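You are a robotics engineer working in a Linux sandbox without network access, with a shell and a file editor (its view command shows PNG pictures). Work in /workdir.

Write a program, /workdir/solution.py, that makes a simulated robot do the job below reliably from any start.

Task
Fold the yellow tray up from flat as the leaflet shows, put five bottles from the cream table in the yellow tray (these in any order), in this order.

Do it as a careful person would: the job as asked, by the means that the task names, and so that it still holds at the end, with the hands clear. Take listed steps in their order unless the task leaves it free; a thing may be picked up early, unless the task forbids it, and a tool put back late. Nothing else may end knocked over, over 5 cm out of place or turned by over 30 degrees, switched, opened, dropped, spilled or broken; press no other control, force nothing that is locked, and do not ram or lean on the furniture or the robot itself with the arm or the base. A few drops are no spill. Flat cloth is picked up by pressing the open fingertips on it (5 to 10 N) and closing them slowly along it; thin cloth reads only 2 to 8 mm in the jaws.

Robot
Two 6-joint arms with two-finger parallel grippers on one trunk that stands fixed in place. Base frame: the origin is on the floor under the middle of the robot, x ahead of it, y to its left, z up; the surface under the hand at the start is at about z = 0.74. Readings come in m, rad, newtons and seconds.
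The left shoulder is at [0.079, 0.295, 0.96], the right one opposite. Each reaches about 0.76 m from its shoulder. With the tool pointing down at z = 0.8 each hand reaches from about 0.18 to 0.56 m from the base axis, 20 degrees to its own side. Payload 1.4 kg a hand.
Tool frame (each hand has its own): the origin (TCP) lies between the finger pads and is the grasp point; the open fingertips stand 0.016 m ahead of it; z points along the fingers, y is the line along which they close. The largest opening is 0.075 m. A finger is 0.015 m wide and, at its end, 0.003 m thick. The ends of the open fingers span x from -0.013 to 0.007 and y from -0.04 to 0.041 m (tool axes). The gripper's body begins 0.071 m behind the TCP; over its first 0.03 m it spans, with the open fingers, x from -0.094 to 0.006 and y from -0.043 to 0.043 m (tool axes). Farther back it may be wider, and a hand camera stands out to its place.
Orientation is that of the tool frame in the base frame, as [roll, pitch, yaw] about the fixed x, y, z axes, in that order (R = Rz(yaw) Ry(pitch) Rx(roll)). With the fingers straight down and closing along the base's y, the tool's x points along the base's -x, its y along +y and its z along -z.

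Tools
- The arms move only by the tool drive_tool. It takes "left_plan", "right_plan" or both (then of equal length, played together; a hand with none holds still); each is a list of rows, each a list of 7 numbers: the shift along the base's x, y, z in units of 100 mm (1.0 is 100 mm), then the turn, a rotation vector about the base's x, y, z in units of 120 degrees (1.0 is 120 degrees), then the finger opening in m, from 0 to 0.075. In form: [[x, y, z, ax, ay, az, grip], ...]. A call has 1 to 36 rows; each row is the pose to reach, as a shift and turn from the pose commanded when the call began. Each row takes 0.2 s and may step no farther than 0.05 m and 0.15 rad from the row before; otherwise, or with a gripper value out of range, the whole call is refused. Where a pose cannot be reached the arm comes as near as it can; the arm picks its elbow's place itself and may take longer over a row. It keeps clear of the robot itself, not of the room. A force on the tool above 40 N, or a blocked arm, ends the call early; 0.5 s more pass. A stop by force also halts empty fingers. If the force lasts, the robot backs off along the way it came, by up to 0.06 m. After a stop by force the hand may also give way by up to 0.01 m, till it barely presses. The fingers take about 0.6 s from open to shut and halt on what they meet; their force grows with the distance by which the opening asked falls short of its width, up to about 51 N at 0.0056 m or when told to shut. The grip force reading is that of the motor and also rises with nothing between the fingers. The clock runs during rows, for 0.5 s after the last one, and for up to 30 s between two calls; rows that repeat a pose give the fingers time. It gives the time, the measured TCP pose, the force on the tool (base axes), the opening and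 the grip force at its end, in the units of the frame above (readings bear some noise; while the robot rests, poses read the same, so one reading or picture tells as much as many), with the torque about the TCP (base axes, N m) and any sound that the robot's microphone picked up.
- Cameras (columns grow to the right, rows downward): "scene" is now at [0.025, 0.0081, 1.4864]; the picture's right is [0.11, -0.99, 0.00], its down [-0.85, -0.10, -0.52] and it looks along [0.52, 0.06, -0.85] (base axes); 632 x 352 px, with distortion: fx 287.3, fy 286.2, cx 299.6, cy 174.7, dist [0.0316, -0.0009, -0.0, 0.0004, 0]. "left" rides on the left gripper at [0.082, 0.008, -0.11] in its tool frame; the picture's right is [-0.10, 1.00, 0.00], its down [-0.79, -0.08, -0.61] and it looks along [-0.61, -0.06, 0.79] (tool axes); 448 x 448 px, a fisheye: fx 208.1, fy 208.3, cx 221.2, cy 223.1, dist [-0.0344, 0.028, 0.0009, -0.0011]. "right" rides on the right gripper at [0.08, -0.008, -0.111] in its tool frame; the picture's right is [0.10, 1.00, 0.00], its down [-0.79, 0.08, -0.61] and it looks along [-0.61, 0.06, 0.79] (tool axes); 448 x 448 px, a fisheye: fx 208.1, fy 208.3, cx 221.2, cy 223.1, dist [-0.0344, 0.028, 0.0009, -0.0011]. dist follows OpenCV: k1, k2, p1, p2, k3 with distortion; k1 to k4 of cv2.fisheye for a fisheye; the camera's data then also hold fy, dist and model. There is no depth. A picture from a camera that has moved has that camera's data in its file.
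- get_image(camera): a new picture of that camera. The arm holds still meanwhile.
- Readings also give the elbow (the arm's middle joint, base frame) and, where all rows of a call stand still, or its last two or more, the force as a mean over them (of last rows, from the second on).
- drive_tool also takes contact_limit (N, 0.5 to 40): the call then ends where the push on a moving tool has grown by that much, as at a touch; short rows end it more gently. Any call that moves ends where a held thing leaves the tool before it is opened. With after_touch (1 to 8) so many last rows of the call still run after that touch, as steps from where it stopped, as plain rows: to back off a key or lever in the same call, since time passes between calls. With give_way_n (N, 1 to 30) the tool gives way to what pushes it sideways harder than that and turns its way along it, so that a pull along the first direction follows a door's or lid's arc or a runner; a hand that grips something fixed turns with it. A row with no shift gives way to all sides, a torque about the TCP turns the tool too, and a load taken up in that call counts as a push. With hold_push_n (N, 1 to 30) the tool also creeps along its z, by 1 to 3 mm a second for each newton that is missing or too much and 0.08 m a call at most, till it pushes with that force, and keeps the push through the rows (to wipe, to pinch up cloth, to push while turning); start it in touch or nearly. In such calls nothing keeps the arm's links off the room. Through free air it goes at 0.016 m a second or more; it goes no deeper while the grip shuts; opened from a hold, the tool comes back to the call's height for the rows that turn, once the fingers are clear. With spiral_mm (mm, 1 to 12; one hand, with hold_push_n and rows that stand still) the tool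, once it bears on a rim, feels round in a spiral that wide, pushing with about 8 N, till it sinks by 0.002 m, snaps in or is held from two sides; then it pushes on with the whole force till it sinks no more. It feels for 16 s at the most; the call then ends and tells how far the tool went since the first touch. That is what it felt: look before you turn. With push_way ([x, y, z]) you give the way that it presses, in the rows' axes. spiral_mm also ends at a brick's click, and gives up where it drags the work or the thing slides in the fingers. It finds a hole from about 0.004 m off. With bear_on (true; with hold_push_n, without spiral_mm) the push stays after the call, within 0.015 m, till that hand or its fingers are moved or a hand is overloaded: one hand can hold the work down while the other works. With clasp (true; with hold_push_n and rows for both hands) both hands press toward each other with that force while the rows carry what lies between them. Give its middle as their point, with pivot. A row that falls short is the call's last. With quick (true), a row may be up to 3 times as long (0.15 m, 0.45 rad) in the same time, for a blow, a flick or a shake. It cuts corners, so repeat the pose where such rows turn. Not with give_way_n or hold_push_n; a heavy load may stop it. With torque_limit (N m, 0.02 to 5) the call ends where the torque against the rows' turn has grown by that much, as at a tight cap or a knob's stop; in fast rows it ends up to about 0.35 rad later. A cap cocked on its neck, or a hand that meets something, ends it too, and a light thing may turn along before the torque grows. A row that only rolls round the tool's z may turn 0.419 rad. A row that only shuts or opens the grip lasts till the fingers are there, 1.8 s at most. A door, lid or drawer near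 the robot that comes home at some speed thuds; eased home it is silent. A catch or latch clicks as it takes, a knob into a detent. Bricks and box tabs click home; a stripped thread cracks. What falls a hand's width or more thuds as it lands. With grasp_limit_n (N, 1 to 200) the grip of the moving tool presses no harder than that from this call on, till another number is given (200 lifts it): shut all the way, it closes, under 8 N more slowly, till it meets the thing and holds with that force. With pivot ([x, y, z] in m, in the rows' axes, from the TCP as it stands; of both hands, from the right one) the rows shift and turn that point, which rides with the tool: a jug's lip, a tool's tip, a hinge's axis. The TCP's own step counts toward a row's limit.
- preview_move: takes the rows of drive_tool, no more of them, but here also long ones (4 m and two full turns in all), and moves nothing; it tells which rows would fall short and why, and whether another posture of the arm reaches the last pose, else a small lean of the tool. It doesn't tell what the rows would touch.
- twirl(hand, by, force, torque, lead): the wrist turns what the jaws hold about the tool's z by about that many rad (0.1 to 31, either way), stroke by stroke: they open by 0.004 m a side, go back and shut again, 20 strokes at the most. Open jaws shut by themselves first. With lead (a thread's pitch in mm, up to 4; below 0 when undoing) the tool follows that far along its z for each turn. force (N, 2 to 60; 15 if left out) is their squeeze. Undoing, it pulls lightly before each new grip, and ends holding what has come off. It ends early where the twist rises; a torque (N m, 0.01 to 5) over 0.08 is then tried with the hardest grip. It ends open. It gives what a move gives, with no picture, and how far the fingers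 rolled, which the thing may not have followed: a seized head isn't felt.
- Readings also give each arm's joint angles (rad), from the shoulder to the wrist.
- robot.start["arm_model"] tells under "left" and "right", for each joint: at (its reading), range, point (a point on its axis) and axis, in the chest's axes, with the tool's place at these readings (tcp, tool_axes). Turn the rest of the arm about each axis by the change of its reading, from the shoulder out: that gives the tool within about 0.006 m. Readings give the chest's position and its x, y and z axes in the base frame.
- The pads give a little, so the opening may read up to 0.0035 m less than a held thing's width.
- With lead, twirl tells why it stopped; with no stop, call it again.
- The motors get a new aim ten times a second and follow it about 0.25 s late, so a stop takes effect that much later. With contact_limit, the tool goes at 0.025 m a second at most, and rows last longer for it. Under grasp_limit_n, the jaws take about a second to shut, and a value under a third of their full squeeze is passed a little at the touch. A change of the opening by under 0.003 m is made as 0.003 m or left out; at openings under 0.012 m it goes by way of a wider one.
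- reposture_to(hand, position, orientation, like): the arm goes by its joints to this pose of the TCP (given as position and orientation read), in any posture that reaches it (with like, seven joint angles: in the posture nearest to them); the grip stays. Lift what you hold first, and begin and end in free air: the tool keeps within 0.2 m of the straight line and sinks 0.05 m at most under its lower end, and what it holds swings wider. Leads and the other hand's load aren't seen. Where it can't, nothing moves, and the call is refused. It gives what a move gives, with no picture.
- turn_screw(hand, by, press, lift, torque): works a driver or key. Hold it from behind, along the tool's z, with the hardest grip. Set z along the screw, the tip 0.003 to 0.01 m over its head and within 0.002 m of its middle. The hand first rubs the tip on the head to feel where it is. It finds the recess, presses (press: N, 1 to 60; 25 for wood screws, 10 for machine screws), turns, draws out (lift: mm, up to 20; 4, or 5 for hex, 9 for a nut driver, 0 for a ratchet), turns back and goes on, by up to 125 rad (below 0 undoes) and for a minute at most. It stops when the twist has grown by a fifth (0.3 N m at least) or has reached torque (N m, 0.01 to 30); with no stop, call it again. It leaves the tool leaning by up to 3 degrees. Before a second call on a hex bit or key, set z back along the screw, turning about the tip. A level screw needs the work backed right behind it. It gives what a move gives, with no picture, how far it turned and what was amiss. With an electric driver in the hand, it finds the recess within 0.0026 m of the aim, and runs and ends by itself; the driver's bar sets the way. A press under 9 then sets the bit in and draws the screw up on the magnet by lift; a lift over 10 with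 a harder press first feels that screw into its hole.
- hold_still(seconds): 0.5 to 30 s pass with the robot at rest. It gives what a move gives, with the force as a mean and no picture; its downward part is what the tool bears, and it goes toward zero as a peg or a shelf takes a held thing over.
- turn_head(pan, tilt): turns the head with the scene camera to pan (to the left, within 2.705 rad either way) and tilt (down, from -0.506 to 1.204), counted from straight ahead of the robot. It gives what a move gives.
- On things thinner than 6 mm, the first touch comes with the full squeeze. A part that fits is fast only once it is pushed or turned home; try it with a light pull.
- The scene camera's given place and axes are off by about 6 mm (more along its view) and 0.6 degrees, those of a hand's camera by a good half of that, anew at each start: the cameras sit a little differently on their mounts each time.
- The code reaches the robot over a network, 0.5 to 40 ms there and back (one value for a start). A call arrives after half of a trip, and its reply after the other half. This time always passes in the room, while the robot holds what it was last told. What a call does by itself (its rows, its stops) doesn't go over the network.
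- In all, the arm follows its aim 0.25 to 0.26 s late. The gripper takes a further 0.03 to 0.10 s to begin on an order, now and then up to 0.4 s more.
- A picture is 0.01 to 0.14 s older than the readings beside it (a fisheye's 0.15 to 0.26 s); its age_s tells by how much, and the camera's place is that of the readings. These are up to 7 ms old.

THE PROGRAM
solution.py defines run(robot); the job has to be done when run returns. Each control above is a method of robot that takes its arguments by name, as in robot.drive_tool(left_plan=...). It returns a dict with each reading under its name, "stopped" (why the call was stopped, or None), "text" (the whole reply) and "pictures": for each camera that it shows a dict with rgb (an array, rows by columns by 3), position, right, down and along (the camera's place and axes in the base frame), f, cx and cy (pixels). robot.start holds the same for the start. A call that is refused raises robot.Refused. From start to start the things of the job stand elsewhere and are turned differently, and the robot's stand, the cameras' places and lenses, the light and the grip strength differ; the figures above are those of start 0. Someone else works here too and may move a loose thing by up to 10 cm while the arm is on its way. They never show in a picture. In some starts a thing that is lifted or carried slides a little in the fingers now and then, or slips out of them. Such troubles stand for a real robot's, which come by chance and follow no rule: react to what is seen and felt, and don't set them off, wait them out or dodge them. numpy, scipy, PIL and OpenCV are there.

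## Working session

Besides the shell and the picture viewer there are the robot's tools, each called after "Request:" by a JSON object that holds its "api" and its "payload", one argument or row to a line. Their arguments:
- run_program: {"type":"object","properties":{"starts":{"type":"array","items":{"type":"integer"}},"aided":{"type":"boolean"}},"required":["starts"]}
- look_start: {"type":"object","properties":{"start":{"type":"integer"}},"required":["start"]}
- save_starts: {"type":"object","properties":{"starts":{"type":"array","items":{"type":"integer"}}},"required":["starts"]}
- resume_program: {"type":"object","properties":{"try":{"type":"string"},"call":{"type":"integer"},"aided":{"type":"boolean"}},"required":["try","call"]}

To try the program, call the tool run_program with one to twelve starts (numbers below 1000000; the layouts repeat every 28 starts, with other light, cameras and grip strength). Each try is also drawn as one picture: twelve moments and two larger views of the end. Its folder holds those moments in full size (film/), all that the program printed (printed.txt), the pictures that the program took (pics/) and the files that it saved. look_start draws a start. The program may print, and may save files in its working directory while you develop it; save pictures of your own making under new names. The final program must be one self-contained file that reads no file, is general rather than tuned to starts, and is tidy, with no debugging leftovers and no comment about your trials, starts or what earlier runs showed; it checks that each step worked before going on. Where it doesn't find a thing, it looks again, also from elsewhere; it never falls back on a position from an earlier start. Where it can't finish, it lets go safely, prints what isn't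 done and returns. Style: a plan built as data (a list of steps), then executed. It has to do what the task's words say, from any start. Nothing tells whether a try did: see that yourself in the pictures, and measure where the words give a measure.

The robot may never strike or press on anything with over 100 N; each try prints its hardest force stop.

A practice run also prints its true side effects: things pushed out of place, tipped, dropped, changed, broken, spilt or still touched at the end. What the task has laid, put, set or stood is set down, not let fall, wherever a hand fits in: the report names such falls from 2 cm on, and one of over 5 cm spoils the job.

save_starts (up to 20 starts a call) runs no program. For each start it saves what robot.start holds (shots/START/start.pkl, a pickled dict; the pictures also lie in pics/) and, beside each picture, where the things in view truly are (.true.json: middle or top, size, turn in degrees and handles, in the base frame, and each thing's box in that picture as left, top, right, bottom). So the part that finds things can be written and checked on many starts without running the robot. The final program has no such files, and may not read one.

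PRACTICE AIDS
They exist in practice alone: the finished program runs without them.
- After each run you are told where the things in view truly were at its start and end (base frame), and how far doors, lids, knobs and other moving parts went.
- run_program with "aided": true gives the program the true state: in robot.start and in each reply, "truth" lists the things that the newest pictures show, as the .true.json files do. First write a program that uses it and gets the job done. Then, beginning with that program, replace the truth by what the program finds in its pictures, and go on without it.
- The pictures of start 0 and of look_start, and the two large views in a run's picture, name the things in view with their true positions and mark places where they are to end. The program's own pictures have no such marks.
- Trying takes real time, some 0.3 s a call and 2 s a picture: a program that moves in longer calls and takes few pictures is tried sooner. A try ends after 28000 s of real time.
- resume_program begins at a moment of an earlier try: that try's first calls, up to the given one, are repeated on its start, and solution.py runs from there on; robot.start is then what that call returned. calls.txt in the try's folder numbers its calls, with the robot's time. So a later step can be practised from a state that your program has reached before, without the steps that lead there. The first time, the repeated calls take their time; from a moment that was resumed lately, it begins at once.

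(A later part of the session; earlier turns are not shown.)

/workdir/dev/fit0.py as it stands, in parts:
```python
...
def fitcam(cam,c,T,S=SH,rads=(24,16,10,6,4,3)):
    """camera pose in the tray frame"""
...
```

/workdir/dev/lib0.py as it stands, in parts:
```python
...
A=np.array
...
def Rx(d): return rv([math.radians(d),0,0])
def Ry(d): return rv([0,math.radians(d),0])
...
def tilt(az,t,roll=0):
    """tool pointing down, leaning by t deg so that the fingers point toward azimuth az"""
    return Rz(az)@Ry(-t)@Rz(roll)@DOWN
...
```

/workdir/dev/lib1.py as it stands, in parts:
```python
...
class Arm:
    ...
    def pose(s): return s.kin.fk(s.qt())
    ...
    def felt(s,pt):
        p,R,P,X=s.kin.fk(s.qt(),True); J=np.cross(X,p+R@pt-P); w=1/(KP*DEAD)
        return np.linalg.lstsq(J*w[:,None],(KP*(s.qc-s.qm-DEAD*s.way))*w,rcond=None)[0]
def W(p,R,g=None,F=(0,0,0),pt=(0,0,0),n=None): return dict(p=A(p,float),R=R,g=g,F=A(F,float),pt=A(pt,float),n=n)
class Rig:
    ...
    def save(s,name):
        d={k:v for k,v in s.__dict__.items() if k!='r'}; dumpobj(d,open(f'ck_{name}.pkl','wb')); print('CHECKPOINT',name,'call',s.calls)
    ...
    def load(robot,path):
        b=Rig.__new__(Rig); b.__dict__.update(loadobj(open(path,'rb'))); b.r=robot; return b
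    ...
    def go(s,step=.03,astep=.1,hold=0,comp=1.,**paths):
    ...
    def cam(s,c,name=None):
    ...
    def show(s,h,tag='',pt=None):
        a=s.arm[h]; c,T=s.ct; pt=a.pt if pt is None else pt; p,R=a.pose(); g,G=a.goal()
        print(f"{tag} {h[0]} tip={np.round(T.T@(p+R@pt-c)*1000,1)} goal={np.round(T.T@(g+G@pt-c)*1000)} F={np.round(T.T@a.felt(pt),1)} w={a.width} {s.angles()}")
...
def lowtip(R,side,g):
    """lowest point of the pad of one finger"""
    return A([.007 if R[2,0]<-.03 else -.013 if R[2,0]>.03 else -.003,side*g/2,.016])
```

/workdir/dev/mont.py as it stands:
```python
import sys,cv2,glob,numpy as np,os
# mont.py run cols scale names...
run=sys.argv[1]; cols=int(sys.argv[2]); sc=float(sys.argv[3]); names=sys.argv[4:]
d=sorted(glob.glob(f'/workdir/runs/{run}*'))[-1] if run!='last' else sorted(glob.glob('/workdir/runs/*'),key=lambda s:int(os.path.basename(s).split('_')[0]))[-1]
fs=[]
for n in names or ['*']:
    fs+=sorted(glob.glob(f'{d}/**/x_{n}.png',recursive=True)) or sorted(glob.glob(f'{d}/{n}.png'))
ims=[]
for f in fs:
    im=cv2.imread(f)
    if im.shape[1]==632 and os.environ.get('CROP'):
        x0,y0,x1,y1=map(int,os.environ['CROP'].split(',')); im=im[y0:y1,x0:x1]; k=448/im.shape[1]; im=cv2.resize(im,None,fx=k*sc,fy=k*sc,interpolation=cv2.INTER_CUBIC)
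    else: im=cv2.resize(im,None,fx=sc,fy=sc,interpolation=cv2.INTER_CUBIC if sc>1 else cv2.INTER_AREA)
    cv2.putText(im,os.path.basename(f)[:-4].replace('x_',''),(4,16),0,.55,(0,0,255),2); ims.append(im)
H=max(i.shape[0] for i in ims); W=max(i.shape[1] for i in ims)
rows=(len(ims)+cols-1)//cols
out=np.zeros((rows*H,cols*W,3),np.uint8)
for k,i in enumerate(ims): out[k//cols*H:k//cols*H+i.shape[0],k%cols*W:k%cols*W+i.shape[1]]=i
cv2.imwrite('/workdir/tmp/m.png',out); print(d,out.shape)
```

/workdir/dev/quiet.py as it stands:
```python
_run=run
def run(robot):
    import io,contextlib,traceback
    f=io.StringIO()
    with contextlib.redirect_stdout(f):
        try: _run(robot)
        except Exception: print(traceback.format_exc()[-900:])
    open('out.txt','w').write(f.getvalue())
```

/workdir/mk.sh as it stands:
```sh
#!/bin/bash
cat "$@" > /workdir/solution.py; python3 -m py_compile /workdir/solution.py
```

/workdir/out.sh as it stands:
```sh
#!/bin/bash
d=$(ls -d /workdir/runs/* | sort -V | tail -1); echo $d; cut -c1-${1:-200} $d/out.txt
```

```bash
cd /workdir; ./out.sh 170
```

```text
/workdir/runs/016_start19
 r tip=[ -6.9 -42.   -2. ] goal=[ -0. -40.   3.] F=[ -0.5  -0.9 -17.1] w=0.0  | [0.431, 0.049, 0.741] 98.0 t0
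[[-1.      0.     -0.    ]
 [ 0.      0.9659 -0.2588]
 [ 0.     -0.2588 -0.9659]] [-0.003   0.0375  0.016 ]
 l tip=[-89.2 186.1   9.3] goal=[-88. 186.  10.] F=[ 0.1 -0.  -0.2] w=0.075  | [0.431, 0.049, 0.741] 98.0 t0
 l tip=[-89.9 185.7   2.8] goal=[-88. 184.   1.] F=[ 0.2 -0.6 -4.1] w=0.0748  | [0.431, 0.049, 0.741] 98.0 t0
 l tip=[-90.9 178.    3. ] goal=[-88. 176.   1.] F=[ 0.3 -4.7 -4.1] w=0.075  | [0.431, 0.049, 0.741] 98.0 t0
0 l tip=[-90.8 178.    2.8] goal=[-88. 176.   1.] F=[ 0.3 -4.6 -2.1] w=0.075  | [0.431, 0.049, 0.741] 98.0 t0
4 l tip=[-90.8 178.    4.7] goal=[-88. 176.   6.] F=[ 0.2 -4.4 -0.5] w=0.075 rbe=2 | [0.431, 0.049, 0.741] 98.0 t0
8 l tip=[-90.9 178.    9.1] goal=[-88. 175.  11.] F=[ 0.2 -4.4 -0.6] w=0.075 rbe=6 | [0.431, 0.049, 0.741] 98.0 t0
12 l tip=[-90.4 177.2  14. ] goal=[-88. 175.  15.] F=[ 0.2 -4.3 -0.3] w=0.075 rbe=11 | [0.431, 0.049, 0.741] 98.0 t0
16 l tip=[-91.1 176.3  18. ] goal=[-88. 173.  20.] F=[ 0.2 -4.2  0.1] w=0.075 rbe=14 | [0.431, 0.049, 0.741] 98.0 t0
20 l tip=[-90.6 175.   22.2] goal=[-88. 172.  24.] F=[ 0.1 -4.1  0.1] w=0.075 rbe=18 | [0.431, 0.049, 0.741] 98.0 t0
30 l tip=[-90.8 171.2  31.9] goal=[-88. 167.  34.] F=[ 0.1 -4.  -0.8] w=0.075 rbe=27 | [0.431, 0.049, 0.741] 98.0 t0
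40 l tip=[-88.2 154.7  42.7] goal=[-88. 161.  44.] F=[ 0.2 -1.5  0.2] w=0.075 rbe=8 | [0.431, 0.049, 0.741] 98.0 t0
50 l tip=[-85.2 143.9  49.7] goal=[-88. 152.  52.] F=[-0.1 -0.4  0.7] w=0.075 rbe=8 | [0.431, 0.049, 0.741] 98.0 t0
60 l tip=[-86.1 136.1  56. ] goal=[-88. 143.  59.] F=[-0.1 -0.   1. ] w=0.075 rbe=8 | [0.431, 0.049, 0.741] 98.0 t0
70 l tip=[-86.5 128.6  62.3] goal=[-88. 133.  64.] F=[-0.1 -0.2 -1.3] w=0.075 rbe=8 | [0.431, 0.049, 0.741] 98.0 t0
 l tip=[-88.9 170.5  79.8] goal=[-88. 170.  80.] F=[0.1 0.1 0.4] w=0.075 rbe=8 | [0.431, 0.049, 0.741] 98.0 t0
 r tip=[ -6.8 -41.7  -2.1] goal=[ -0. -40.   3.] F=[ -0.6  -1.  -17.1] w=0.0 rbe=8 | [0.431, 0.049, 0.741] 98.0 t0
 r tip=[ -7.6 -42.1  -2.7] goal=[ -0. -40.   3.] F=[ -0.6  -1.1 -16.8] w=0.0 rbe=8 | [0.431, 0.049, 0.741] 98.0 t0
```

```bash
cd /workdir; python3 dev/mont.py last 2 1.3 l0 l12 l40 l9; python3 - <<'EOF'
import json,glob,numpy as np
for s in range(28):
    th={};B=[]
    for f in glob.glob(f'shots/{s}/pics/*.true.json'):
        for t in json.load(open(f))['things']:
            if t['name']=='bottle':
                if t['centre'] not in B: B.append(t['centre'])
            else: th[t['name']]=t
    t=th['yellow tray']; yaw=t['yaw']%180-90; c=np.array(t['centre'][:2]); a=np.radians(yaw); R=np.array([[np.cos(a),-np.sin(a)],[np.sin(a),np.cos(a)]])
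    print(s,c,round(yaw),sorted([tuple(int(v) for v in (np.array(b[:2])-c)@R*1000) for b in B],key=lambda p:p[1]))
EOF
```

```text
/workdir/runs/016_start19 (1164, 1164, 3)
0 [0.451 0.109] 28 [(-104, -298), (-208, -239), (262, 125), (61, 236), (132, 276)]
1 [0.394 0.155] -16 [(22, -299), (74, -239), (-136, 240), (-108, 322), (-35, 351)]
2 [0.448 0.092] 11 [(133, -341), (-3, -278), (115, 235), (62, 294), (130, 301)]
3 [0.413 0.193] -24 [(98, -319), (132, -251), (-188, 204), (-102, 221), (-36, 322)]
4 [0.417 0.146] -6 [(-37, -251), (212, -246), (-101, 260), (81, 287), (-8, 303)]
5 [0.384 0.14 ] 3 [(222, -318), (11, -253), (249, 260), (18, 267), (93, 275)]
6 [0.488 0.134] -27 [(44, -366), (129, -282), (-209, 138), (-116, 210), (-11, 256)]
7 [0.378 0.149] -13 [(66, -303), (210, -173), (-126, 266), (64, 286), (-26, 296)]
8 [0.455 0.029] -3 [(210, -283), (-13, -250), (-60, 242), (144, 324), (27, 324)]
9 [0.536 0.055] 23 [(-152, -269), (37, -254), (165, 195), (80, 247), (-19, 252)]
10 [0.441 0.21 ] 19 [(-32, -358), (-123, -320), (247, 115), (118, 277), (38, 292)]
11 [0.445 0.022] -17 [(28, -236), (212, -185), (-181, 231), (-130, 319), (-78, 382)]
12 [0.44  0.169] 12 [(-114, -336), (24, -321), (-71, 251), (127, 253), (42, 275)]
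13 [0.46  0.138] 3 [(-41, -291), (88, -272), (78, 236), (-107, 261), (32, 310)]
14 [0.538 0.076] 11 [(100, -297), (-53, -279), (9, 249), (182, 288), (101, 311)]
15 [0.511 0.031] 5 [(-25, -300), (-193, -242), (111, 266), (-12, 305), (-69, 341)]
16 [0.485 0.247] -6 [(135, -317), (-89, -316), (-127, 169), (-159, 230), (62, 241)]
17 [0.44  0.187] 27 [(-124, -339), (-216, -298), (245, 119), (134, 200), (12, 235)]
18 [0.456 0.147] 14 [(-15, -343), (-126, -292), (205, 199), (104, 252), (16, 297)]
19 [0.431 0.049] 8 [(-50, -341), (-93, -256), (198, 225), (67, 270), (-49, 292)]
20 [0.517 0.173] 6 [(92, -253), (-135, -192), (234, 210), (-64, 267), (5, 317)]
21 [0.527 0.033] 21 [(-78, -301), (-161, -242), (152, 242), (93, 265), (13, 286)]
22 [0.509 0.078] 8 [(36, -249), (-95, -248), (85, 207), (-5, 287), (-65, 336)]
23 [0.553 0.248] -27 [(92, -332), (216, -140), (-182, 149), (-129, 206), (-24, 236)]
24 [0.45  0.137] -11 [(24, -310), (148, -306), (-113, 249), (169, 259), (0, 327)]
25 [0.544 0.22 ] 23 [(-60, -314), (-160, -236), (183, 112), (221, 177), (84, 272)]
26 [0.526 0.186] 10 [(-131, -240), (100, -220), (187, 232), (-76, 262), (36, 283)]
27 [0.521 0.018] -15 [(23, -260), (238, -149), (-128, 212), (32, 292), (-45, 303)]
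```

View /workdir/tmp/m.png

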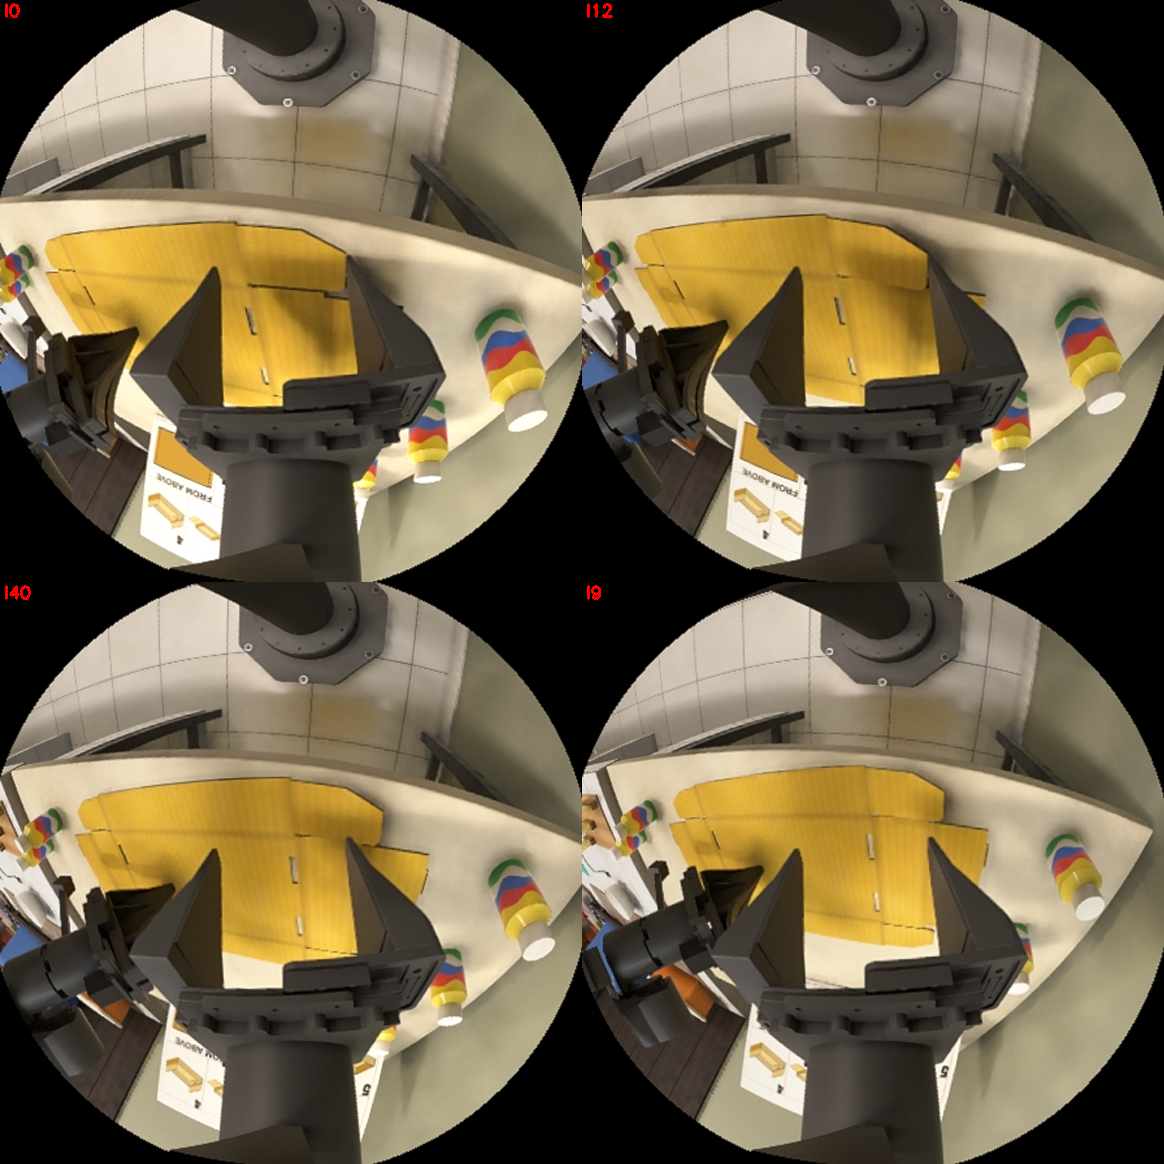

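```bash
cd /workdir
cat > dev/e10.py <<'EOF'
def run(robot):
    b=Rig.load(robot,'/workdir/runs/015_start19/ck_cal.pkl'); c,T=b.ct; L,Rr=b.arm['left'],b.arm['right']
    P=lambda x,y,z:c+T@A([x,y,z])*.001
    RR=T@tilt(75,35); Rr.pt=pr=lowtip(RR,0,0)
    b.go(right=[W(P(-20,-40,100),RR,0,pt=pr),W(P(-20,-40,20),RR,0,pt=pr)])
    b.go(right=[W(P(-20,-40,3),RR,0,pt=pr),W(P(-20,-40,3),RR,0,F=[0,0,-25],pt=pr,n=3)],step=.005); b.show('right')
    RL=T@Rx(-20)@tilt(0,0); sd=np.sign((T.T@RL)[1,1]); L.pt=pl=lowtip(RL,sd,.05); x=-88
    b.go(left=[W(P(x,186,60),RL,.05,pt=pl),W(P(x,186,10),RL,pt=pl)],step=.015)
    b.go(left=[W(P(x,184,1),RL,pt=pl),W(P(x,184,1),RL,F=[0,0,-2],pt=pl,n=2),W(P(x,176,1),RL,F=T@[0,-6,-1.5],pt=pl,n=5)],step=.004); b.show('left')
    for th in (10,20,25,30,35,40):
        t=math.radians(th); d=A([0,math.cos(t),math.sin(t)])
        b.go(left=W(P(*(A([x,110,1.5])+66*d)),RL,F=T@(-6*d+A([0,-math.sin(t),math.cos(t)])*1),pt=pl),step=.003); b.show('left',th)
    b.go(left=[W(P(x,186,45),RL,pt=pl),W(P(x,186,4),RL,pt=pl)],step=.01); b.show('left')
    for y,z in [(170,4),(162,10),(155,20),(150,30)]:
        b.go(left=W(P(x,y,z),RL,pt=pl),step=.004); b.show('left')
    b.go(left=[W(P(x,186,30),RL,pt=pl),W(P(x,186,70),RL,pt=pl)],step=.01); b.show('left'); b.cam('left','l0')
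    b.save('ear')
    RL=T@Ry(-25)@tilt(-90,15); sd=-np.sign((T.T@RL)[0,1]); L.pt=pl=lowtip(RL,sd,.075)
    b.go(left=[W(P(-130,135,70),RL,.075,pt=pl),W(P(-130,135,3),RL,pt=pl)],step=.015); b.show('left')
    for x,y,z in [(-116,135,3),(-112,130,3),(-112,120,3),(-112,110,3),(-112,100,3),(-112,90,3),(-112,80,3)]:
        b.go(left=W(P(x,y,z),RL,pt=pl),step=.003); b.show('left')
    b.cam('left','l1'); b.save('under')
    for th in range(15,131,10):
        t=math.radians(th); d=A([-math.cos(t),0,math.sin(t)]); n=A([math.sin(t),0,math.cos(t)])
        b.go(left=W(P(*(A([-69,80,1.5])+38*d-1.5*n)),RL,F=T@n*6,pt=pl),step=.004); b.show('left',th)
    b.cam('left','l2')
    b.go(left=W(P(-110,80,70),RL,pt=pl),step=.01); b.show('left'); b.cam('left','l3')
EOF
./mk.sh dev/lib0.py dev/cam0.py dev/fit0.py dev/lib1.py dev/e10.py dev/quiet.py
```

```text
(no output)
```

Request:
{"api": "resume_program", "payload": {
  "try": "015_start19",
  "call": 28,
  "aided": true
}}

```text
start 19: the program ran to its end; ended at 100 s after 41 calls; force stops 0; side effects: stall tray is still touched; picture: runs/017_start19/film.png
truly, at the start (base frame, m): yellow tray middle [0.431, 0.049, 0.741], turned 98.0 degrees; bottle middle [0.46, 0.326, 0.778], turned -20.0 degrees; yellow tray inside top [0.427, 0.049, 0.743], turned 98.0 degrees; bottle middle [0.596, 0.3, 0.778], turned 58.0 degrees; bottle middle [0.374, -0.218, 0.778], turned 150.0 degrees; bottle middle [0.341, 0.332, 0.778], turned -94.0 degrees; bottle middle [0.428, -0.296, 0.778], turned -58.0 degrees; yellow tray left back ear middle [0.359, -0.103, 0.741], turned to 0.0 degrees (shut 90.0, open 0.0); yellow tray right back ear middle [0.321, 0.176, 0.741], turned to 0.0 degrees (shut 90.0,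 open 0.0); yellow tray right wall top middle [0.408, 0.212, 0.741], turned to 0.0 degrees (shut 90.0, open 0.0); yellow tray right inner wall middle [0.405, 0.239, 0.741], turned to 0.0 degrees (shut 90.0, open 0.0); yellow tray right outer wall middle [0.412, 0.185, 0.741], turned to 0.0 degrees (shut 90.0, open 0.0); yellow tray back wall middle [0.338, 0.036, 0.741], turned to 0.0 degrees (shut 90.0, open 0.0); yellow tray left outer wall middle [0.449, -0.087, 0.741], turned to 0.0 degrees (shut 90.0, open 0.0); yellow tray left wall top middle [0.453, -0.114, 0.741], turned to 0.0 degrees (shut 90.0, open 0.0); yellow tray left inner wall middle [0.457, -0.141, 0.741], turned to 0.0 degrees (shut 90.0, open 0.0)
truly, at the end (base frame, m): yellow tray middle [0.431, 0.049, 0.741], turned 98.0 degrees; bottle middle [0.46, 0.326, 0.778], turned -20.0 degrees; yellow tray inside top [0.427, 0.049, 0.743], turned 98.0 degrees; bottle middle [0.596, 0.3, 0.778], turned 58.0 degrees; bottle middle [0.374, -0.218, 0.778], turned 150.0 degrees; bottle middle [0.341, 0.332, 0.778], turned -94.0 degrees; bottle middle [0.428, -0.296, 0.778], turned -58.0 degrees; yellow tray back wall middle [0.338, 0.036, 0.741], turned to 0.0 degrees (shut 90.0, open 0.0); yellow tray left outer wall middle [0.449, -0.087, 0.741], turned to 0.0 degrees (shut 90.0, open 0.0); yellow tray right back ear middle [0.321, 0.175, 0.748], turned to 11.5 degrees (shut 90.0, open 0.0); yellow tray left back ear middle [0.359, -0.103, 0.742], turned to 0.0 degrees (shut 90.0, open 0.0); yellow tray front wall middle [0.523, 0.062, 0.741], turned to 0.0 degrees (shut 90.0, open 0.0); yellow tray left wall top middle [0.453, -0.114, 0.742], turned to -0.0 degrees (shut 90.0, open 0.0); yellow tray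 right outer wall middle [0.412, 0.185, 0.741], turned to 0.0 degrees (shut 90.0, open 0.0); yellow tray left front ear middle [0.541, -0.078, 0.741], turned to 0.0 degrees (shut 90.0, open 0.0); yellow tray left inner wall middle [0.457, -0.141, 0.742], turned to -0.0 degrees (shut 90.0, open 0.0)
truly, parts that move: yellow tray left back ear turns from 90 (shut) to 0 (open) degrees: 0 at the start, 0 to 0 on the way, 0 at the end; yellow tray right back ear turns from 90 (shut) to 0 (open) degrees: 0 at the start, 0 to 31.3 on the way, 11.5 at the end; yellow tray right wall top turns from 90 (shut) to 0 (open) degrees: 0 at the start, 0 to 0 on the way, -0 at the end; yellow tray right inner wall turns from 90 (shut) to 0 (open) degrees: 0 at the start, 0 to 0 on the way, -0 at the end; yellow tray right outer wall turns from 90 (shut) to 0 (open) degrees: 0 at the start, 0 to 0 on the way, 0 at the end; yellow tray back wall turns from 90 (shut) to 0 (open) degrees: 0 at the start, 0 to 0 on the way, 0 at the end; yellow tray left outer wall turns from 90 (shut) to 0 (open) degrees: 0 at the start, 0 to 0 on the way, 0 at the end; yellow tray left wall top turns from 90 (shut) to 0 (open) degrees: 0 at the start, 0 to 0 on the way, -0 at the end
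```

```bash
cd /workdir; ./out.sh 170
```

```text
/workdir/runs/017_start19
 r tip=[-28.9 -44.5  -6.5] goal=[-20. -40.   3.] F=[ -1.1  -1.4 -20.9] w=0.0  | [0.431, 0.049, 0.741] 98.0 t0
 l tip=[-90.6 177.4   3.2] goal=[-88. 176.   1.] F=[ 0.2 -6.9 -4.8] w=0.0518  | [0.431, 0.049, 0.741] 98.0 t0
10 l tip=[-89.8 176.1  13.7] goal=[-88. 175.  13.] F=[ 0.2 -6.8 -1.6] w=0.0518 rbe=10 | [0.431, 0.049, 0.741] 98.0 t0
20 l tip=[-89.  173.7  23.8] goal=[-88. 172.  24.] F=[ 0.  -6.3 -1. ] w=0.0516 rbe=19 | [0.431, 0.049, 0.741] 98.0 t0
25 l tip=[-91.6 158.9  32.3] goal=[-88. 170.  29.] F=[ 0.9 -2.6  1.8] w=0.0512 rbe=5 | [0.431, 0.049, 0.741] 98.0 t0
30 l tip=[-83.2 149.5  38.1] goal=[-88. 167.  34.] F=[-0.  -1.6 -0.5] w=0.0512 rbe=5 | [0.431, 0.049, 0.741] 98.0 t0
35 l tip=[-82.1 144.9  43.1] goal=[-88. 164.  39.] F=[-0.1 -1.  -0.4] w=0.0512 rbe=5 | [0.431, 0.049, 0.741] 98.0 t0
40 l tip=[-83.7 143.4  45.4] goal=[-88. 161.  44.] F=[-0.2 -0.6  0.3] w=0.0512 rbe=5 | [0.431, 0.049, 0.741] 98.0 t0
 l tip=[-89.5 184.7   4.6] goal=[-88. 186.   4.] F=[ 0.   0.1 -1.7] w=0.0512 rbe=5 | [0.431, 0.049, 0.741] 98.0 t0
 l tip=[-91.7 177.2   2.8] goal=[-88. 170.   4.] F=[ 0. -2. -3.] w=0.0512 rbe=5 | [0.431, 0.049, 0.741] 98.0 t0
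 l tip=[-91.5 175.9   7.7] goal=[-88. 162.  10.] F=[-0.1 -3.3 -1.3] w=0.0516 rbe=10 | [0.431, 0.049, 0.741] 98.0 t0
 l tip=[-91. 174.  16.] goal=[-88. 155.  20.] F=[-0.3 -4.   0.4] w=0.0516 rbe=17 | [0.431, 0.049, 0.741] 98.0 t0
 l tip=[-91.2 166.6  27. ] goal=[-88. 150.  30.] F=[-0.1 -3.6  0.9] w=0.0514 rbe=31 | [0.431, 0.049, 0.741] 98.0 t0
 l tip=[-88.8 187.2  70.2] goal=[-88. 186.  70.] F=[ 0.1 -0.5 -0.9] w=0.0512 rbe=12 | [0.431, 0.049, 0.741] 98.0 t0
CHECKPOINT ear call 45
 l tip=[-131.4  135.4    1.5] goal=[-130.  135.    3.] F=[-0.1  0.1  0.3] w=0.075 rbe=12 | [0.431, 0.049, 0.741] 98.0 t0
 l tip=[-124.7  137.5   -1.2] goal=[-116.  135.    3.] F=[0.3 0.4 2.4] w=0.075 rbe=12 | [0.431, 0.049, 0.741] 98.0 t0
 l tip=[-123.5  137.6   -1.9] goal=[-112.  130.    3.] F=[ 0.9 -0.3  2. ] w=0.075 rbe=12 | [0.431, 0.049, 0.741] 98.0 t0
 l tip=[-124.3  134.    -2.9] goal=[-112.  120.    3.] F=[ 1.  -1.3  0.8] w=0.075 rbe=12 | [0.431, 0.049, 0.741] 98.0 t0
 l tip=[-125.3  126.5   -4. ] goal=[-112.  110.    3.] F=[ 0.9 -1.6  1.4] w=0.075 rbe=12 | [0.431, 0.049, 0.741] 98.0 t0
 l tip=[-126.6  119.4   -4.6] goal=[-112.  100.    3.] F=[ 1.4 -2.  -0.1] w=0.075 rbe=12 | [0.431, 0.049, 0.741] 98.0 t0
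 l tip=[-127.8  110.9   -4.9] goal=[-112.   90.    3.] F=[ 1.7 -2.1 -0.9] w=0.075 rbe=12 | [0.431, 0.049, 0.741] 98.0 t0
 l tip=[-128.9  104.    -5.7] goal=[-112.   80.    3.] F=[ 1.6 -2.4  0.2] w=0.075 rbe=12 | [0.431, 0.049, 0.741] 98.0 t0
CHECKPOINT under call 54
15 l tip=[-128.   102.5   -0.2] goal=[-106.   80.   10.] F=[ 4.9 -2.6  3.9] w=0.075 rbe=12 | [0.431, 0.049, 0.741] 98.0 t0
25 l tip=[-91.5  71.9  27. ] goal=[-104.   80.   16.] F=[ 3.4 -0.8 -0.6] w=0.075 rbe=12 | [0.431, 0.049, 0.741] 98.0 t0
35 l tip=[-71.6  63.6  41.5] goal=[-101.   80.   22.] F=[-0.1  0.5  2.7] w=0.075 rbe=12 | [0.431, 0.049, 0.741] 98.0 t0
45 l tip=[-61.1  61.5  50. ] goal=[-97.  80.  27.] F=[-0.5  0.7  2.1] w=0.075 rbe=12 | [0.431, 0.049, 0.741] 98.0 t0
55 l tip=[-53.3  61.9  56.6] goal=[-92.  80.  32.] F=[-0.4  0.7  1.7] w=0.075 rbe=12 | [0.431, 0.049, 0.741] 98.0 t0
65 l tip=[-45.1  63.4  61.1] goal=[-86.  80.  35.] F=[-0.4  0.4  1.2] w=0.075 rbe=12 | [0.431, 0.049, 0.741] 98.0 t0
75 l tip=[-39.7  66.8  60.6] goal=[-80.  80.  38.] F=[-0.9  0.4  2.1] w=0.075 rbe=12 | [0.431, 0.049, 0.741] 98.0 t0
85 l tip=[-33.9  70.4  59.2] goal=[-74.  80.  39.] F=[-1.1  0.1  1.9] w=0.075 rbe=12 | [0.431, 0.049, 0.741] 98.0 t0
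95 l tip=[-31.2  72.8  56.3] goal=[-67.  80.  39.] F=[-0.1 -0.2  0.5] w=0.075 rbe=12 | [0.431, 0.049, 0.741] 98.0 t0
105 l tip=[-27.5  73.9  51.2] goal=[-61.  80.  39.] F=[-1.2  0.4  2.5] w=0.075 rbe=12 | [0.431, 0.049, 0.741] 98.0 t0
115 l tip=[-23.5  74.6  48.1] goal=[-54.  80.  37.] F=[-0.2  0.   0.1] w=0.075 rbe=12 | [0.431, 0.049, 0.741] 98.0 t0
125 l tip=[-24.4  77.5  39.1] goal=[-48.  80.  33.] F=[-0.7  0.3  1. ] w=0.075 rbe=12 | [0.431, 0.049, 0.741] 98.0 t0
 l tip=[-109.3   79.5   70.3] goal=[-110.   80.   70.] F=[ 0.1 -0.  -0.5] w=0.075 rbe=12 | [0.431, 0.049, 0.741] 98.0 t0
```

```bash
cd /workdir; cat > dev/e11.py <<'EOF'
def run(robot):
    b=Rig.load(robot,'/workdir/runs/017_start19/ck_ear.pkl'); c,T=b.ct; L,Rr=b.arm['left'],b.arm['right']
    P=lambda x,y,z:c+T@A([x,y,z])*.001
    RL=T@Ry(-25)@tilt(-90,15); sd=-np.sign((T.T@RL)[0,1]); L.pt=pl=lowtip(RL,sd,.075)
    b.go(left=[W(P(-130,148,70),RL,.075,pt=pl),W(P(-130,148,7),RL,pt=pl)],step=.015); b.show('left')
    for x,y,z in [(-116,148,7),(-108,148,7),(-108,140,7),(-108,130,7),(-108,120,7),(-108,110,7),(-108,100,7),(-108,90,8),(-108,80,9),(-108,70,10),(-108,60,12)]:
        b.go(left=W(P(x,y,z),RL,pt=pl),step=.003); b.show('left')
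    b.cam('left','l1'); b.save('under')
    for th in range(15,131,10):
        t=math.radians(th); d=A([-math.cos(t),0,math.sin(t)]); n=A([math.sin(t),0,math.cos(t)])
        b.go(left=W(P(*(A([-69,70,1.5])+36*d-1.5*n)),RL,F=T@n*2,pt=pl),step=.004); b.show('left',th)
    b.cam('left','l2')
    b.go(left=W(P(-110,80,70),RL,pt=pl),step=.01); b.show('left'); b.cam('left','l3')
EOF
./mk.sh dev/lib0.py dev/cam0.py dev/fit0.py dev/lib1.py dev/e11.py dev/quiet.py
```

```text
(no output)
```

Request:
{"api": "resume_program", "payload": {
  "try": "017_start19",
  "call": 45,
  "aided": true
}}

```text
start 19: the program ran to its end; ended at 105 s after 28 calls; force stops 0; side effects: stall tray is still touched; picture: runs/018_start19/film.png
truly, at the start (base frame, m): yellow tray middle [0.431, 0.049, 0.741], turned 98.0 degrees; bottle middle [0.46, 0.326, 0.778], turned -20.0 degrees; yellow tray inside top [0.427, 0.049, 0.743], turned 98.0 degrees; bottle middle [0.596, 0.3, 0.778], turned 58.0 degrees; bottle middle [0.374, -0.218, 0.778], turned 150.0 degrees; bottle middle [0.341, 0.332, 0.778], turned -94.0 degrees; bottle middle [0.428, -0.296, 0.778], turned -58.0 degrees; yellow tray left back ear middle [0.359, -0.103, 0.741], turned to 0.0 degrees (shut 90.0, open 0.0); yellow tray right back ear middle [0.321, 0.176, 0.741], turned to 0.0 degrees (shut 90.0, open 0.0); yellow tray right wall top middle [0.408, 0.212, 0.741], turned to 0.0 degrees (shut 90.0, open 0.0); yellow tray right inner wall middle [0.405, 0.239, 0.741], turned to 0.0 degrees (shut 90.0, open 0.0); yellow tray right outer wall middle [0.412, 0.185, 0.741], turned to 0.0 degrees (shut 90.0, open 0.0); yellow tray back wall middle [0.338, 0.036, 0.741], turned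 to 0.0 degrees (shut 90.0, open 0.0); yellow tray left outer wall middle [0.449, -0.087, 0.741], turned to 0.0 degrees (shut 90.0, open 0.0); yellow tray left wall top middle [0.453, -0.114, 0.741], turned to 0.0 degrees (shut 90.0, open 0.0); yellow tray left inner wall middle [0.457, -0.141, 0.741], turned to 0.0 degrees (shut 90.0, open 0.0)
truly, at the end (base frame, m): yellow tray middle [0.431, 0.049, 0.741], turned 98.0 degrees; bottle middle [0.46, 0.326, 0.778], turned -20.0 degrees; yellow tray inside top [0.427, 0.048, 0.743], turned 98.0 degrees; bottle middle [0.596, 0.3, 0.778], turned 58.0 degrees; bottle middle [0.374, -0.218, 0.778], turned 150.0 degrees; bottle middle [0.341, 0.332, 0.778], turned -94.0 degrees; bottle middle [0.428, -0.296, 0.778], turned -58.0 degrees; yellow tray back wall middle [0.338, 0.036, 0.742], turned to 0.6 degrees (shut 90.0, open 0.0); yellow tray left outer wall middle [0.449, -0.087, 0.741], turned to 0.0 degrees (shut 90.0, open 0.0); yellow tray right back ear middle [0.321, 0.175, 0.748], turned to 11.8 degrees (shut 90.0, open 0.0); yellow tray left back ear middle [0.359, -0.103, 0.742], turned to 0.1 degrees (shut 90.0, open 0.0); yellow tray front wall middle [0.523, 0.062, 0.741], turned to 0.0 degrees (shut 90.0, open 0.0); yellow tray left wall top middle [0.453, -0.114, 0.742], turned to -0.0 degrees (shut 90.0, open 0.0); yellow tray right outer wall middle [0.412, 0.185, 0.741], turned to 0.0 degrees (shut 90.0, open 0.0); yellow tray left front ear middle [0.541, -0.078, 0.741], turned to 0.0 degrees (shut 90.0, open 0.0); yellow tray left inner wall middle [0.457, -0.141, 0.742], turned to -0.0 degrees (shut 90.0, open 0.0)
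truly, parts that move: yellow tray left back ear turns from 90 (shut) to 0 (open) degrees: 0 at the start, 0 to 0.1 on the way, 0.1 at the end; yellow tray right back ear turns from 90 (shut) to 0 (open) degrees: 0 at the start, 0 to 31.3 on the way, 11.8 at the end; yellow tray right wall top turns from 90 (shut) to 0 (open) degrees: 0 at the start, 0 to 0 on the way, -0 at the end; yellow tray right inner wall turns from 90 (shut) to 0 (open) degrees: 0 at the start, 0 to 0 on the way, -0 at the end; yellow tray right outer wall turns from 90 (shut) to 0 (open) degrees: 0 at the start, 0 to 0 on the way, 0 at the end; yellow tray back wall turns from 90 (shut) to 0 (open) degrees: 0 at the start, -0.1 to 0.6 on the way, 0.6 at the end; yellow tray left outer wall turns from 90 (shut) to 0 (open) degrees: 0 at the start, 0 to 0 on the way, 0 at the end; yellow tray left wall top turns from 90 (shut) to 0 (open) degrees: 0 at the start, 0 to 0 on the way, -0 at the end
```

```bash
cd /workdir; ./out.sh 170
```

```text
/workdir/runs/018_start19
 l tip=[-131.4  149.1    5.5] goal=[-130.  148.    7.] F=[ 0.5 -0.2 -1.6] w=0.075 rbe=12 | [0.431, 0.049, 0.741] 98.0 t0
 l tip=[-116.6  150.     4.9] goal=[-116.  148.    7.] F=[-0.9 -0.   2.5] w=0.075 rbe=12 | [0.431, 0.049, 0.741] 98.0 t0
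 l tip=[-112.1  151.1    5. ] goal=[-108.  148.    7.] F=[-0.1 -0.1  1.5] w=0.075 rbe=11 | [0.431, 0.049, 0.741] 98.0 t0
 l tip=[-111.5  149.2    5.1] goal=[-108.  140.    7.] F=[ 0.1 -1.4  0. ] w=0.075 rbe=12 | [0.431, 0.049, 0.741] 98.0 t0
 l tip=[-112.2  146.4    4.7] goal=[-108.  130.    7.] F=[ 0.3 -2.6 -2. ] w=0.0748 rbe=12 | [0.431, 0.049, 0.741] 98.0 t0
 l tip=[-113.5  140.9    4.6] goal=[-108.  120.    7.] F=[ 1.  -3.2 -3.7] w=0.0748 rbe=13 | [0.431, 0.049, 0.741] 98.0 t0
 l tip=[-113.9  133.9    4.9] goal=[-108.  110.    7.] F=[ 1.5 -3.6 -5.6] w=0.0748 rbe=12 | [0.431, 0.049, 0.741] 98.0 t0
 l tip=[-114.6  121.2    5.6] goal=[-108.  100.    7.] F=[ 2.4 -3.3 -7.2] w=0.075 rbe=12 | [0.431, 0.049, 0.741] 98.0 t0
 l tip=[-115.2  120.2    5.3] goal=[-108.   90.    8.] F=[ 1.3 -4.2 -5.2] w=0.0748 rbe=12 | [0.431, 0.049, 0.741] 98.0 t0
 l tip=[-116.5  116.8    6.2] goal=[-108.   80.    9.] F=[ 1.7 -5.  -6.7] w=0.075 rbe=12 | [0.431, 0.049, 0.741] 98.0 t0
 l tip=[-116.4  116.1    6.1] goal=[-108.   70.   10.] F=[ 0.8 -6.1 -5.1] w=0.0748 rbe=12 | [0.431, 0.049, 0.741] 98.0 t0
 l tip=[-118.1   88.2    5.3] goal=[-108.   60.   12.] F=[ 1.5 -3.5 -3.7] w=0.075 rbe=12 | [0.431, 0.049, 0.741] 98.0 t0
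CHECKPOINT under call 58
15 l tip=[-118.2   85.2    4.9] goal=[-104.   70.    9.] F=[ 3.2 -1.9 -1.2] w=0.075 rbe=12 | [0.431, 0.049, 0.741] 98.0 t0
25 l tip=[-112.1   79.6   11. ] goal=[-102.   70.   15.] F=[ 2.4 -1.   1.4] w=0.0748 rbe=12 | [0.431, 0.049, 0.741] 98.0 t0
35 l tip=[-94.8  66.5  26.8] goal=[-99.  70.  21.] F=[ 2.2 -0.6 -2.1] w=0.075 rbe=12 | [0.431, 0.049, 0.741] 98.0 t0
45 l tip=[-85.1  63.2  32.7] goal=[-96.  70.  26.] F=[0.  0.5 1.8] w=0.075 rbe=12 | [0.431, 0.049, 0.741] 98.0 t0
55 l tip=[-78.7  63.4  37.3] goal=[-91.  70.  30.] F=[-0.3  0.5  1.9] w=0.075 rbe=12 | [0.431, 0.049, 0.741] 98.0 t0
65 l tip=[-72.3  63.1  41. ] goal=[-86.  70.  33.] F=[-0.3  0.5  1.4] w=0.075 rbe=12 | [0.431, 0.049, 0.741] 98.0 t0
75 l tip=[-66.2  63.3  45.2] goal=[-80.  70.  36.] F=[ 0.6  0.1 -0.7] w=0.075 rbe=12 | [0.431, 0.049, 0.741] 98.0 t0
85 l tip=[-61.9  67.4  41. ] goal=[-74.  70.  37.] F=[-1.   0.4  2.5] w=0.075 rbe=12 | [0.431, 0.049, 0.741] 98.0 t0
95 l tip=[-55.5  67.9  41.6] goal=[-67.  70.  37.] F=[-0.1 -0.1  0.2] w=0.075 rbe=12 | [0.431, 0.049, 0.741] 98.0 t0
105 l tip=[-51.8  69.3  39. ] goal=[-61.  70.  37.] F=[-0.2  0.   1.1] w=0.075 rbe=12 | [0.431, 0.049, 0.741] 98.0 t0
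115 l tip=[-45.7  69.1  36.9] goal=[-55.  70.  35.] F=[ 0.2 -0.2 -0.4] w=0.075 rbe=12 | [0.431, 0.049, 0.741] 98.0 t0
125 l tip=[-42.3  70.2  32.3] goal=[-50.  70.  32.] F=[ 0.1 -0.2 -0.2] w=0.075 rbe=12 | [0.431, 0.049, 0.741] 98.0 t0
 l tip=[-109.3   79.    69.7] goal=[-110.   80.   70.] F=[-0.3  0.2  0.2] w=0.075 rbe=12 | [0.431, 0.049, 0.741] 98.0 t0
```

```bash
cd /workdir; cat > dev/e12.py <<'EOF'
def run(robot):
    b=Rig.load(robot,'/workdir/runs/015_start19/ck_cal.pkl'); c,T=b.ct; L,Rr=b.arm['left'],b.arm['right']
    P=lambda x,y,z:c+T@A([x,y,z])*.001
    rec=[]
    for g in (0.,.075):
      for rx,t in [(0,0),(0,15),(0,30),(0,42),(0,-15),(0,-30),(0,-45),(15,0),(30,0),(45,0),(-15,0),(-30,0),(-45,0)]:
        if g and t not in (0,30,-30): continue
        R=T@tilt(-70,t)@Rx(rx) if t>=0 else T@tilt(0,0)@Ry(0)
        if t<0: R=T@tilt(90,t)
        if rx: R=T@tilt(0,0)@Rx(rx)
        sd=-np.sign(R[2,1]) if rx else 0; pl=A([-.003,sd*g/2,.016]); L.pt=pl
        try:
            b.go(left=[W(P(-30,0,40),R,g,pt=pl),W(P(-30,0,14),R,pt=pl)],step=.02)
            b.go(left=[W(P(-30,0,5),R,pt=pl),W(P(-30,0,5),R,F=[0,0,-4],pt=pl,n=3)],step=.004)
            v=b.cam('left',f't{len(rec)}'); tp,tR,e,n,ok,res=fitcam(v,c,T)
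            Rt=tR@v.Rm.T; pt=tp-Rt@v.pm
            rec.append((g,tp,tR,v.pm,v.Rm,L.pose(),L.width))
            print(g,rx,t,'down in tool',np.round(-Rt[2],2),'support',round((pt[2]-.003)*1000,1),'est',round((L.pose()[0][2]-.743)*1000,1),ok.sum(),np.round(np.median(abs(res)),2),np.round(L.felt(pl),1),L.width)
            b.go(left=W(P(-30,0,40),R,pt=pl),step=.02)
        except RuntimeError as e: print(g,rx,t,str(e)[:60])
    pickle.dump(rec,open('rec.pkl','wb'))
    b.go(left=W(P(0,60,150),T@tilt(-90,60),.075),right=W(P(0,-60,90),T@tilt(45,10),.075)); b.cam('left','f0'); b.cam('scene','s0')
    b.go(right=W(P(0,-60,90),T@tilt(90,10),.075)); b.cam('left','f1')
    b.go(right=W(P(0,-60,90),T@tilt(0,10),.075)); b.cam('left','f2')
EOF
./mk.sh dev/lib0.py dev/cam0.py dev/fit0.py dev/lib1.py dev/e12.py dev/quiet.py
```

```text
(no output)
```

Request:
{"api": "resume_program", "payload": {
  "try": "015_start19",
  "call": 28,
  "aided": false
}}

```text
start 19: the program ran to its end; ended at 128 s after 63 calls; force stops 0; side effects: none; picture: runs/019_start19/film.png
truly, at the start (base frame, m): yellow tray middle [0.431, 0.049, 0.741], turned 98.0 degrees; bottle middle [0.46, 0.326, 0.778], turned -20.0 degrees; yellow tray inside top [0.427, 0.049, 0.743], turned 98.0 degrees; bottle middle [0.596, 0.3, 0.778], turned 58.0 degrees; bottle middle [0.374, -0.218, 0.778], turned 150.0 degrees; bottle middle [0.341, 0.332, 0.778], turned -94.0 degrees; bottle middle [0.428, -0.296, 0.778], turned -58.0 degrees; yellow tray left back ear middle [0.359, -0.103, 0.741], turned to 0.0 degrees (shut 90.0, open 0.0); yellow tray right back ear middle [0.321, 0.176, 0.741], turned to 0.0 degrees (shut 90.0, open 0.0); yellow tray right wall top middle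 [0.408, 0.212, 0.741], turned to 0.0 degrees (shut 90.0, open 0.0); yellow tray right inner wall middle [0.405, 0.239, 0.741], turned to 0.0 degrees (shut 90.0, open 0.0); yellow tray right outer wall middle [0.412, 0.185, 0.741], turned to 0.0 degrees (shut 90.0, open 0.0); yellow tray back wall middle [0.338, 0.036, 0.741], turned to 0.0 degrees (shut 90.0, open 0.0); yellow tray left outer wall middle [0.449, -0.087, 0.741], turned to 0.0 degrees (shut 90.0, open 0.0); yellow tray left wall top middle [0.453, -0.114, 0.741], turned to 0.0 degrees (shut 90.0, open 0.0); yellow tray left inner wall middle [0.457, -0.141, 0.741], turned to 0.0 degrees (shut 90.0, open 0.0)
truly, at the end (base frame, m): yellow tray middle [0.434, 0.046, 0.741], turned 98.0 degrees; bottle middle [0.46, 0.326, 0.778], turned -20.0 degrees; yellow tray inside top [0.43, 0.046, 0.743], turned 98.0 degrees; bottle middle [0.596, 0.3, 0.778], turned 58.0 degrees; bottle middle [0.374, -0.218, 0.778], turned 150.0 degrees; bottle middle [0.341, 0.332, 0.778], turned -94.0 degrees; bottle middle [0.428, -0.296, 0.778], turned -58.0 degrees; yellow tray left outer wall middle [0.452, -0.09, 0.742], turned to 0.0 degrees (shut 90.0, open 0.0); yellow tray left wall top middle [0.456, -0.117, 0.742], turned to -0.0 degrees (shut 90.0, open 0.0); yellow tray back wall middle [0.341, 0.033, 0.742], turned to 0.0 degrees (shut 90.0, open 0.0); yellow tray front wall middle [0.526, 0.059, 0.741], turned to 0.0 degrees (shut 90.0, open 0.0); yellow tray left back ear middle [0.362, -0.106, 0.742], turned to 0.0 degrees (shut 90.0, open 0.0); yellow tray left front ear middle [0.544, -0.081, 0.742], turned to 0.0 degrees (shut 90.0, open 0.0); yellow tray left inner wall middle [0.46, -0.144, 0.742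], turned to -0.0 degrees (shut 90.0, open 0.0); yellow tray right outer wall middle [0.415, 0.182, 0.742], turned to 0.0 degrees (shut 90.0, open 0.0); yellow tray right wall top middle [0.411, 0.209, 0.742], turned to -0.0 degrees (shut 90.0, open 0.0)
truly, parts that move: yellow tray left back ear turns from 90 (shut) to 0 (open) degrees: 0 at the start, 0 to 0 on the way, 0 at the end; yellow tray right back ear turns from 90 (shut) to 0 (open) degrees: 0 at the start, 0 to 0 on the way, 0 at the end; yellow tray right wall top turns from 90 (shut) to 0 (open) degrees: 0 at the start, 0 to 0 on the way, -0 at the end; yellow tray right inner wall turns from 90 (shut) to 0 (open) degrees: 0 at the start, 0 to 0 on the way, -0 at the end; yellow tray right outer wall turns from 90 (shut) to 0 (open) degrees: 0 at the start, 0 to 0 on the way, 0 at the end; yellow tray back wall turns from 90 (shut) to 0 (open) degrees: 0 at the start, 0 to 0 on the way, 0 at the end; yellow tray left outer wall turns from 90 (shut) to 0 (open) degrees: 0 at the start, 0 to 0 on the way, 0 at the end; yellow tray left wall top turns from 90 (shut) to 0 (open) degrees: 0 at the start, 0 to 0 on the way, -0 at the end
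```

```bash
cd /workdir; ./out.sh 170
```

```text
/workdir/runs/019_start19
0.0 0 0 down in tool [-0.02  0.01  1.  ] support 22.6 est 20.6 71 0.04 [ 0.1 -0.1 -5.5] 0.0
0.0 0 15 down in tool [0.26 0.   0.97] support 21.3 est 20.6 82 0.03 [ 0.4 -0.2 -4.9] 0.0
0.0 0 30 down in tool [0.5  0.01 0.87] support 19.1 est 18.9 91 0.04 [ 1.6 -1.7 -8.1] 0.0
0.0 0 42 down in tool [0.68 0.01 0.73] support 16.6 est 18.3 97 0.04 [ 2.1 -2.5 -9.3] 0.0
0.0 0 -15 left seg 0 28/29 unreachable e=0.0109 p=[0.4005 0.0459 0.796
0.0 0 -30 left seg 0 29/29 unreachable e=0.0195 p=[0.4005 0.0502 0.795
0.0 0 -45 left seg 0 29/29 unreachable e=0.0199 p=[0.4    0.0539 0.793
0.0 15 0 down in tool [-0.01  0.25  0.97] support 20.2 est 18.7 114 0.09 [ 0.1 -0.5 -5.2] 0.0
0.0 30 0 down in tool [-0.01  0.5   0.87] support 17.2 est 16.6 102 0.05 [ 0.4 -0.7 -4.7] 0.0
0.0 45 0 down in tool [-0.03  0.71  0.71] support 13.3 est 12.1 95 0.06 [ 0.4 -0.7 -4.5] 0.0
0.0 -15 0 down in tool [ 0.01 -0.26  0.96] support 22.3 est 20.2 123 0.06 [ 0.1  0.1 -5. ] 0.0
0.0 -30 0 left seg 0 2/3 unreachable e=0.0655 p=[0.3993 0.0377 0.7945]
0.0 -45 0 left seg 0 2/6 unreachable e=0.0655 p=[0.3993 0.0377 0.7945]
0.075 0 0 down in tool [-0.01  0.01  1.  ] support 21.8 est 20.2 50 0.02 [ 0.3  0.2 -5.2] 0.0748
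0.075 0 30 down in tool [0.5  0.   0.87] support 19.4 est 19.3 73 0.03 [ 1.1 -1.2 -6.9] 0.0748
0.075 0 -30 left seg 0 29/29 unreachable e=0.0195 p=[0.4005 0.0502 0.795
0.075 15 0 down in tool [-0.01  0.25  0.97] support 30.0 est 29.1 93 0.08 [ 0.2 -0.2 -5.1] 0.0746
0.075 30 0 down in tool [-0.    0.5   0.87] support 36.2 est 35.7 91 0.05 [ 0.1 -0.3 -4.6] 0.0744
0.075 45 0 down in tool [-0.03  0.71  0.71] support 40.5 est 40.3 93 0.04 [ 0.4 -0.9 -5.4] 0.0744
0.075 -15 0 down in tool [ 0.01 -0.26  0.96] support 32.2 est 29.8 99 0.05 [ 0.   0.1 -5.1] 0.0746
0.075 -30 0 left seg 0 3/3 unreachable e=0.0544 p=[0.3949 0.0686 0.8126]
0.075 -45 0 left seg 0 3/6 unreachable e=0.0544 p=[0.3949 0.0686 0.8126]
```

```bash
cd /workdir; python3 dev/mont.py last 2 1.4 f0 f1 f2 t0
```

```text
/workdir/runs/019_start19 (1254, 1254, 3)
```

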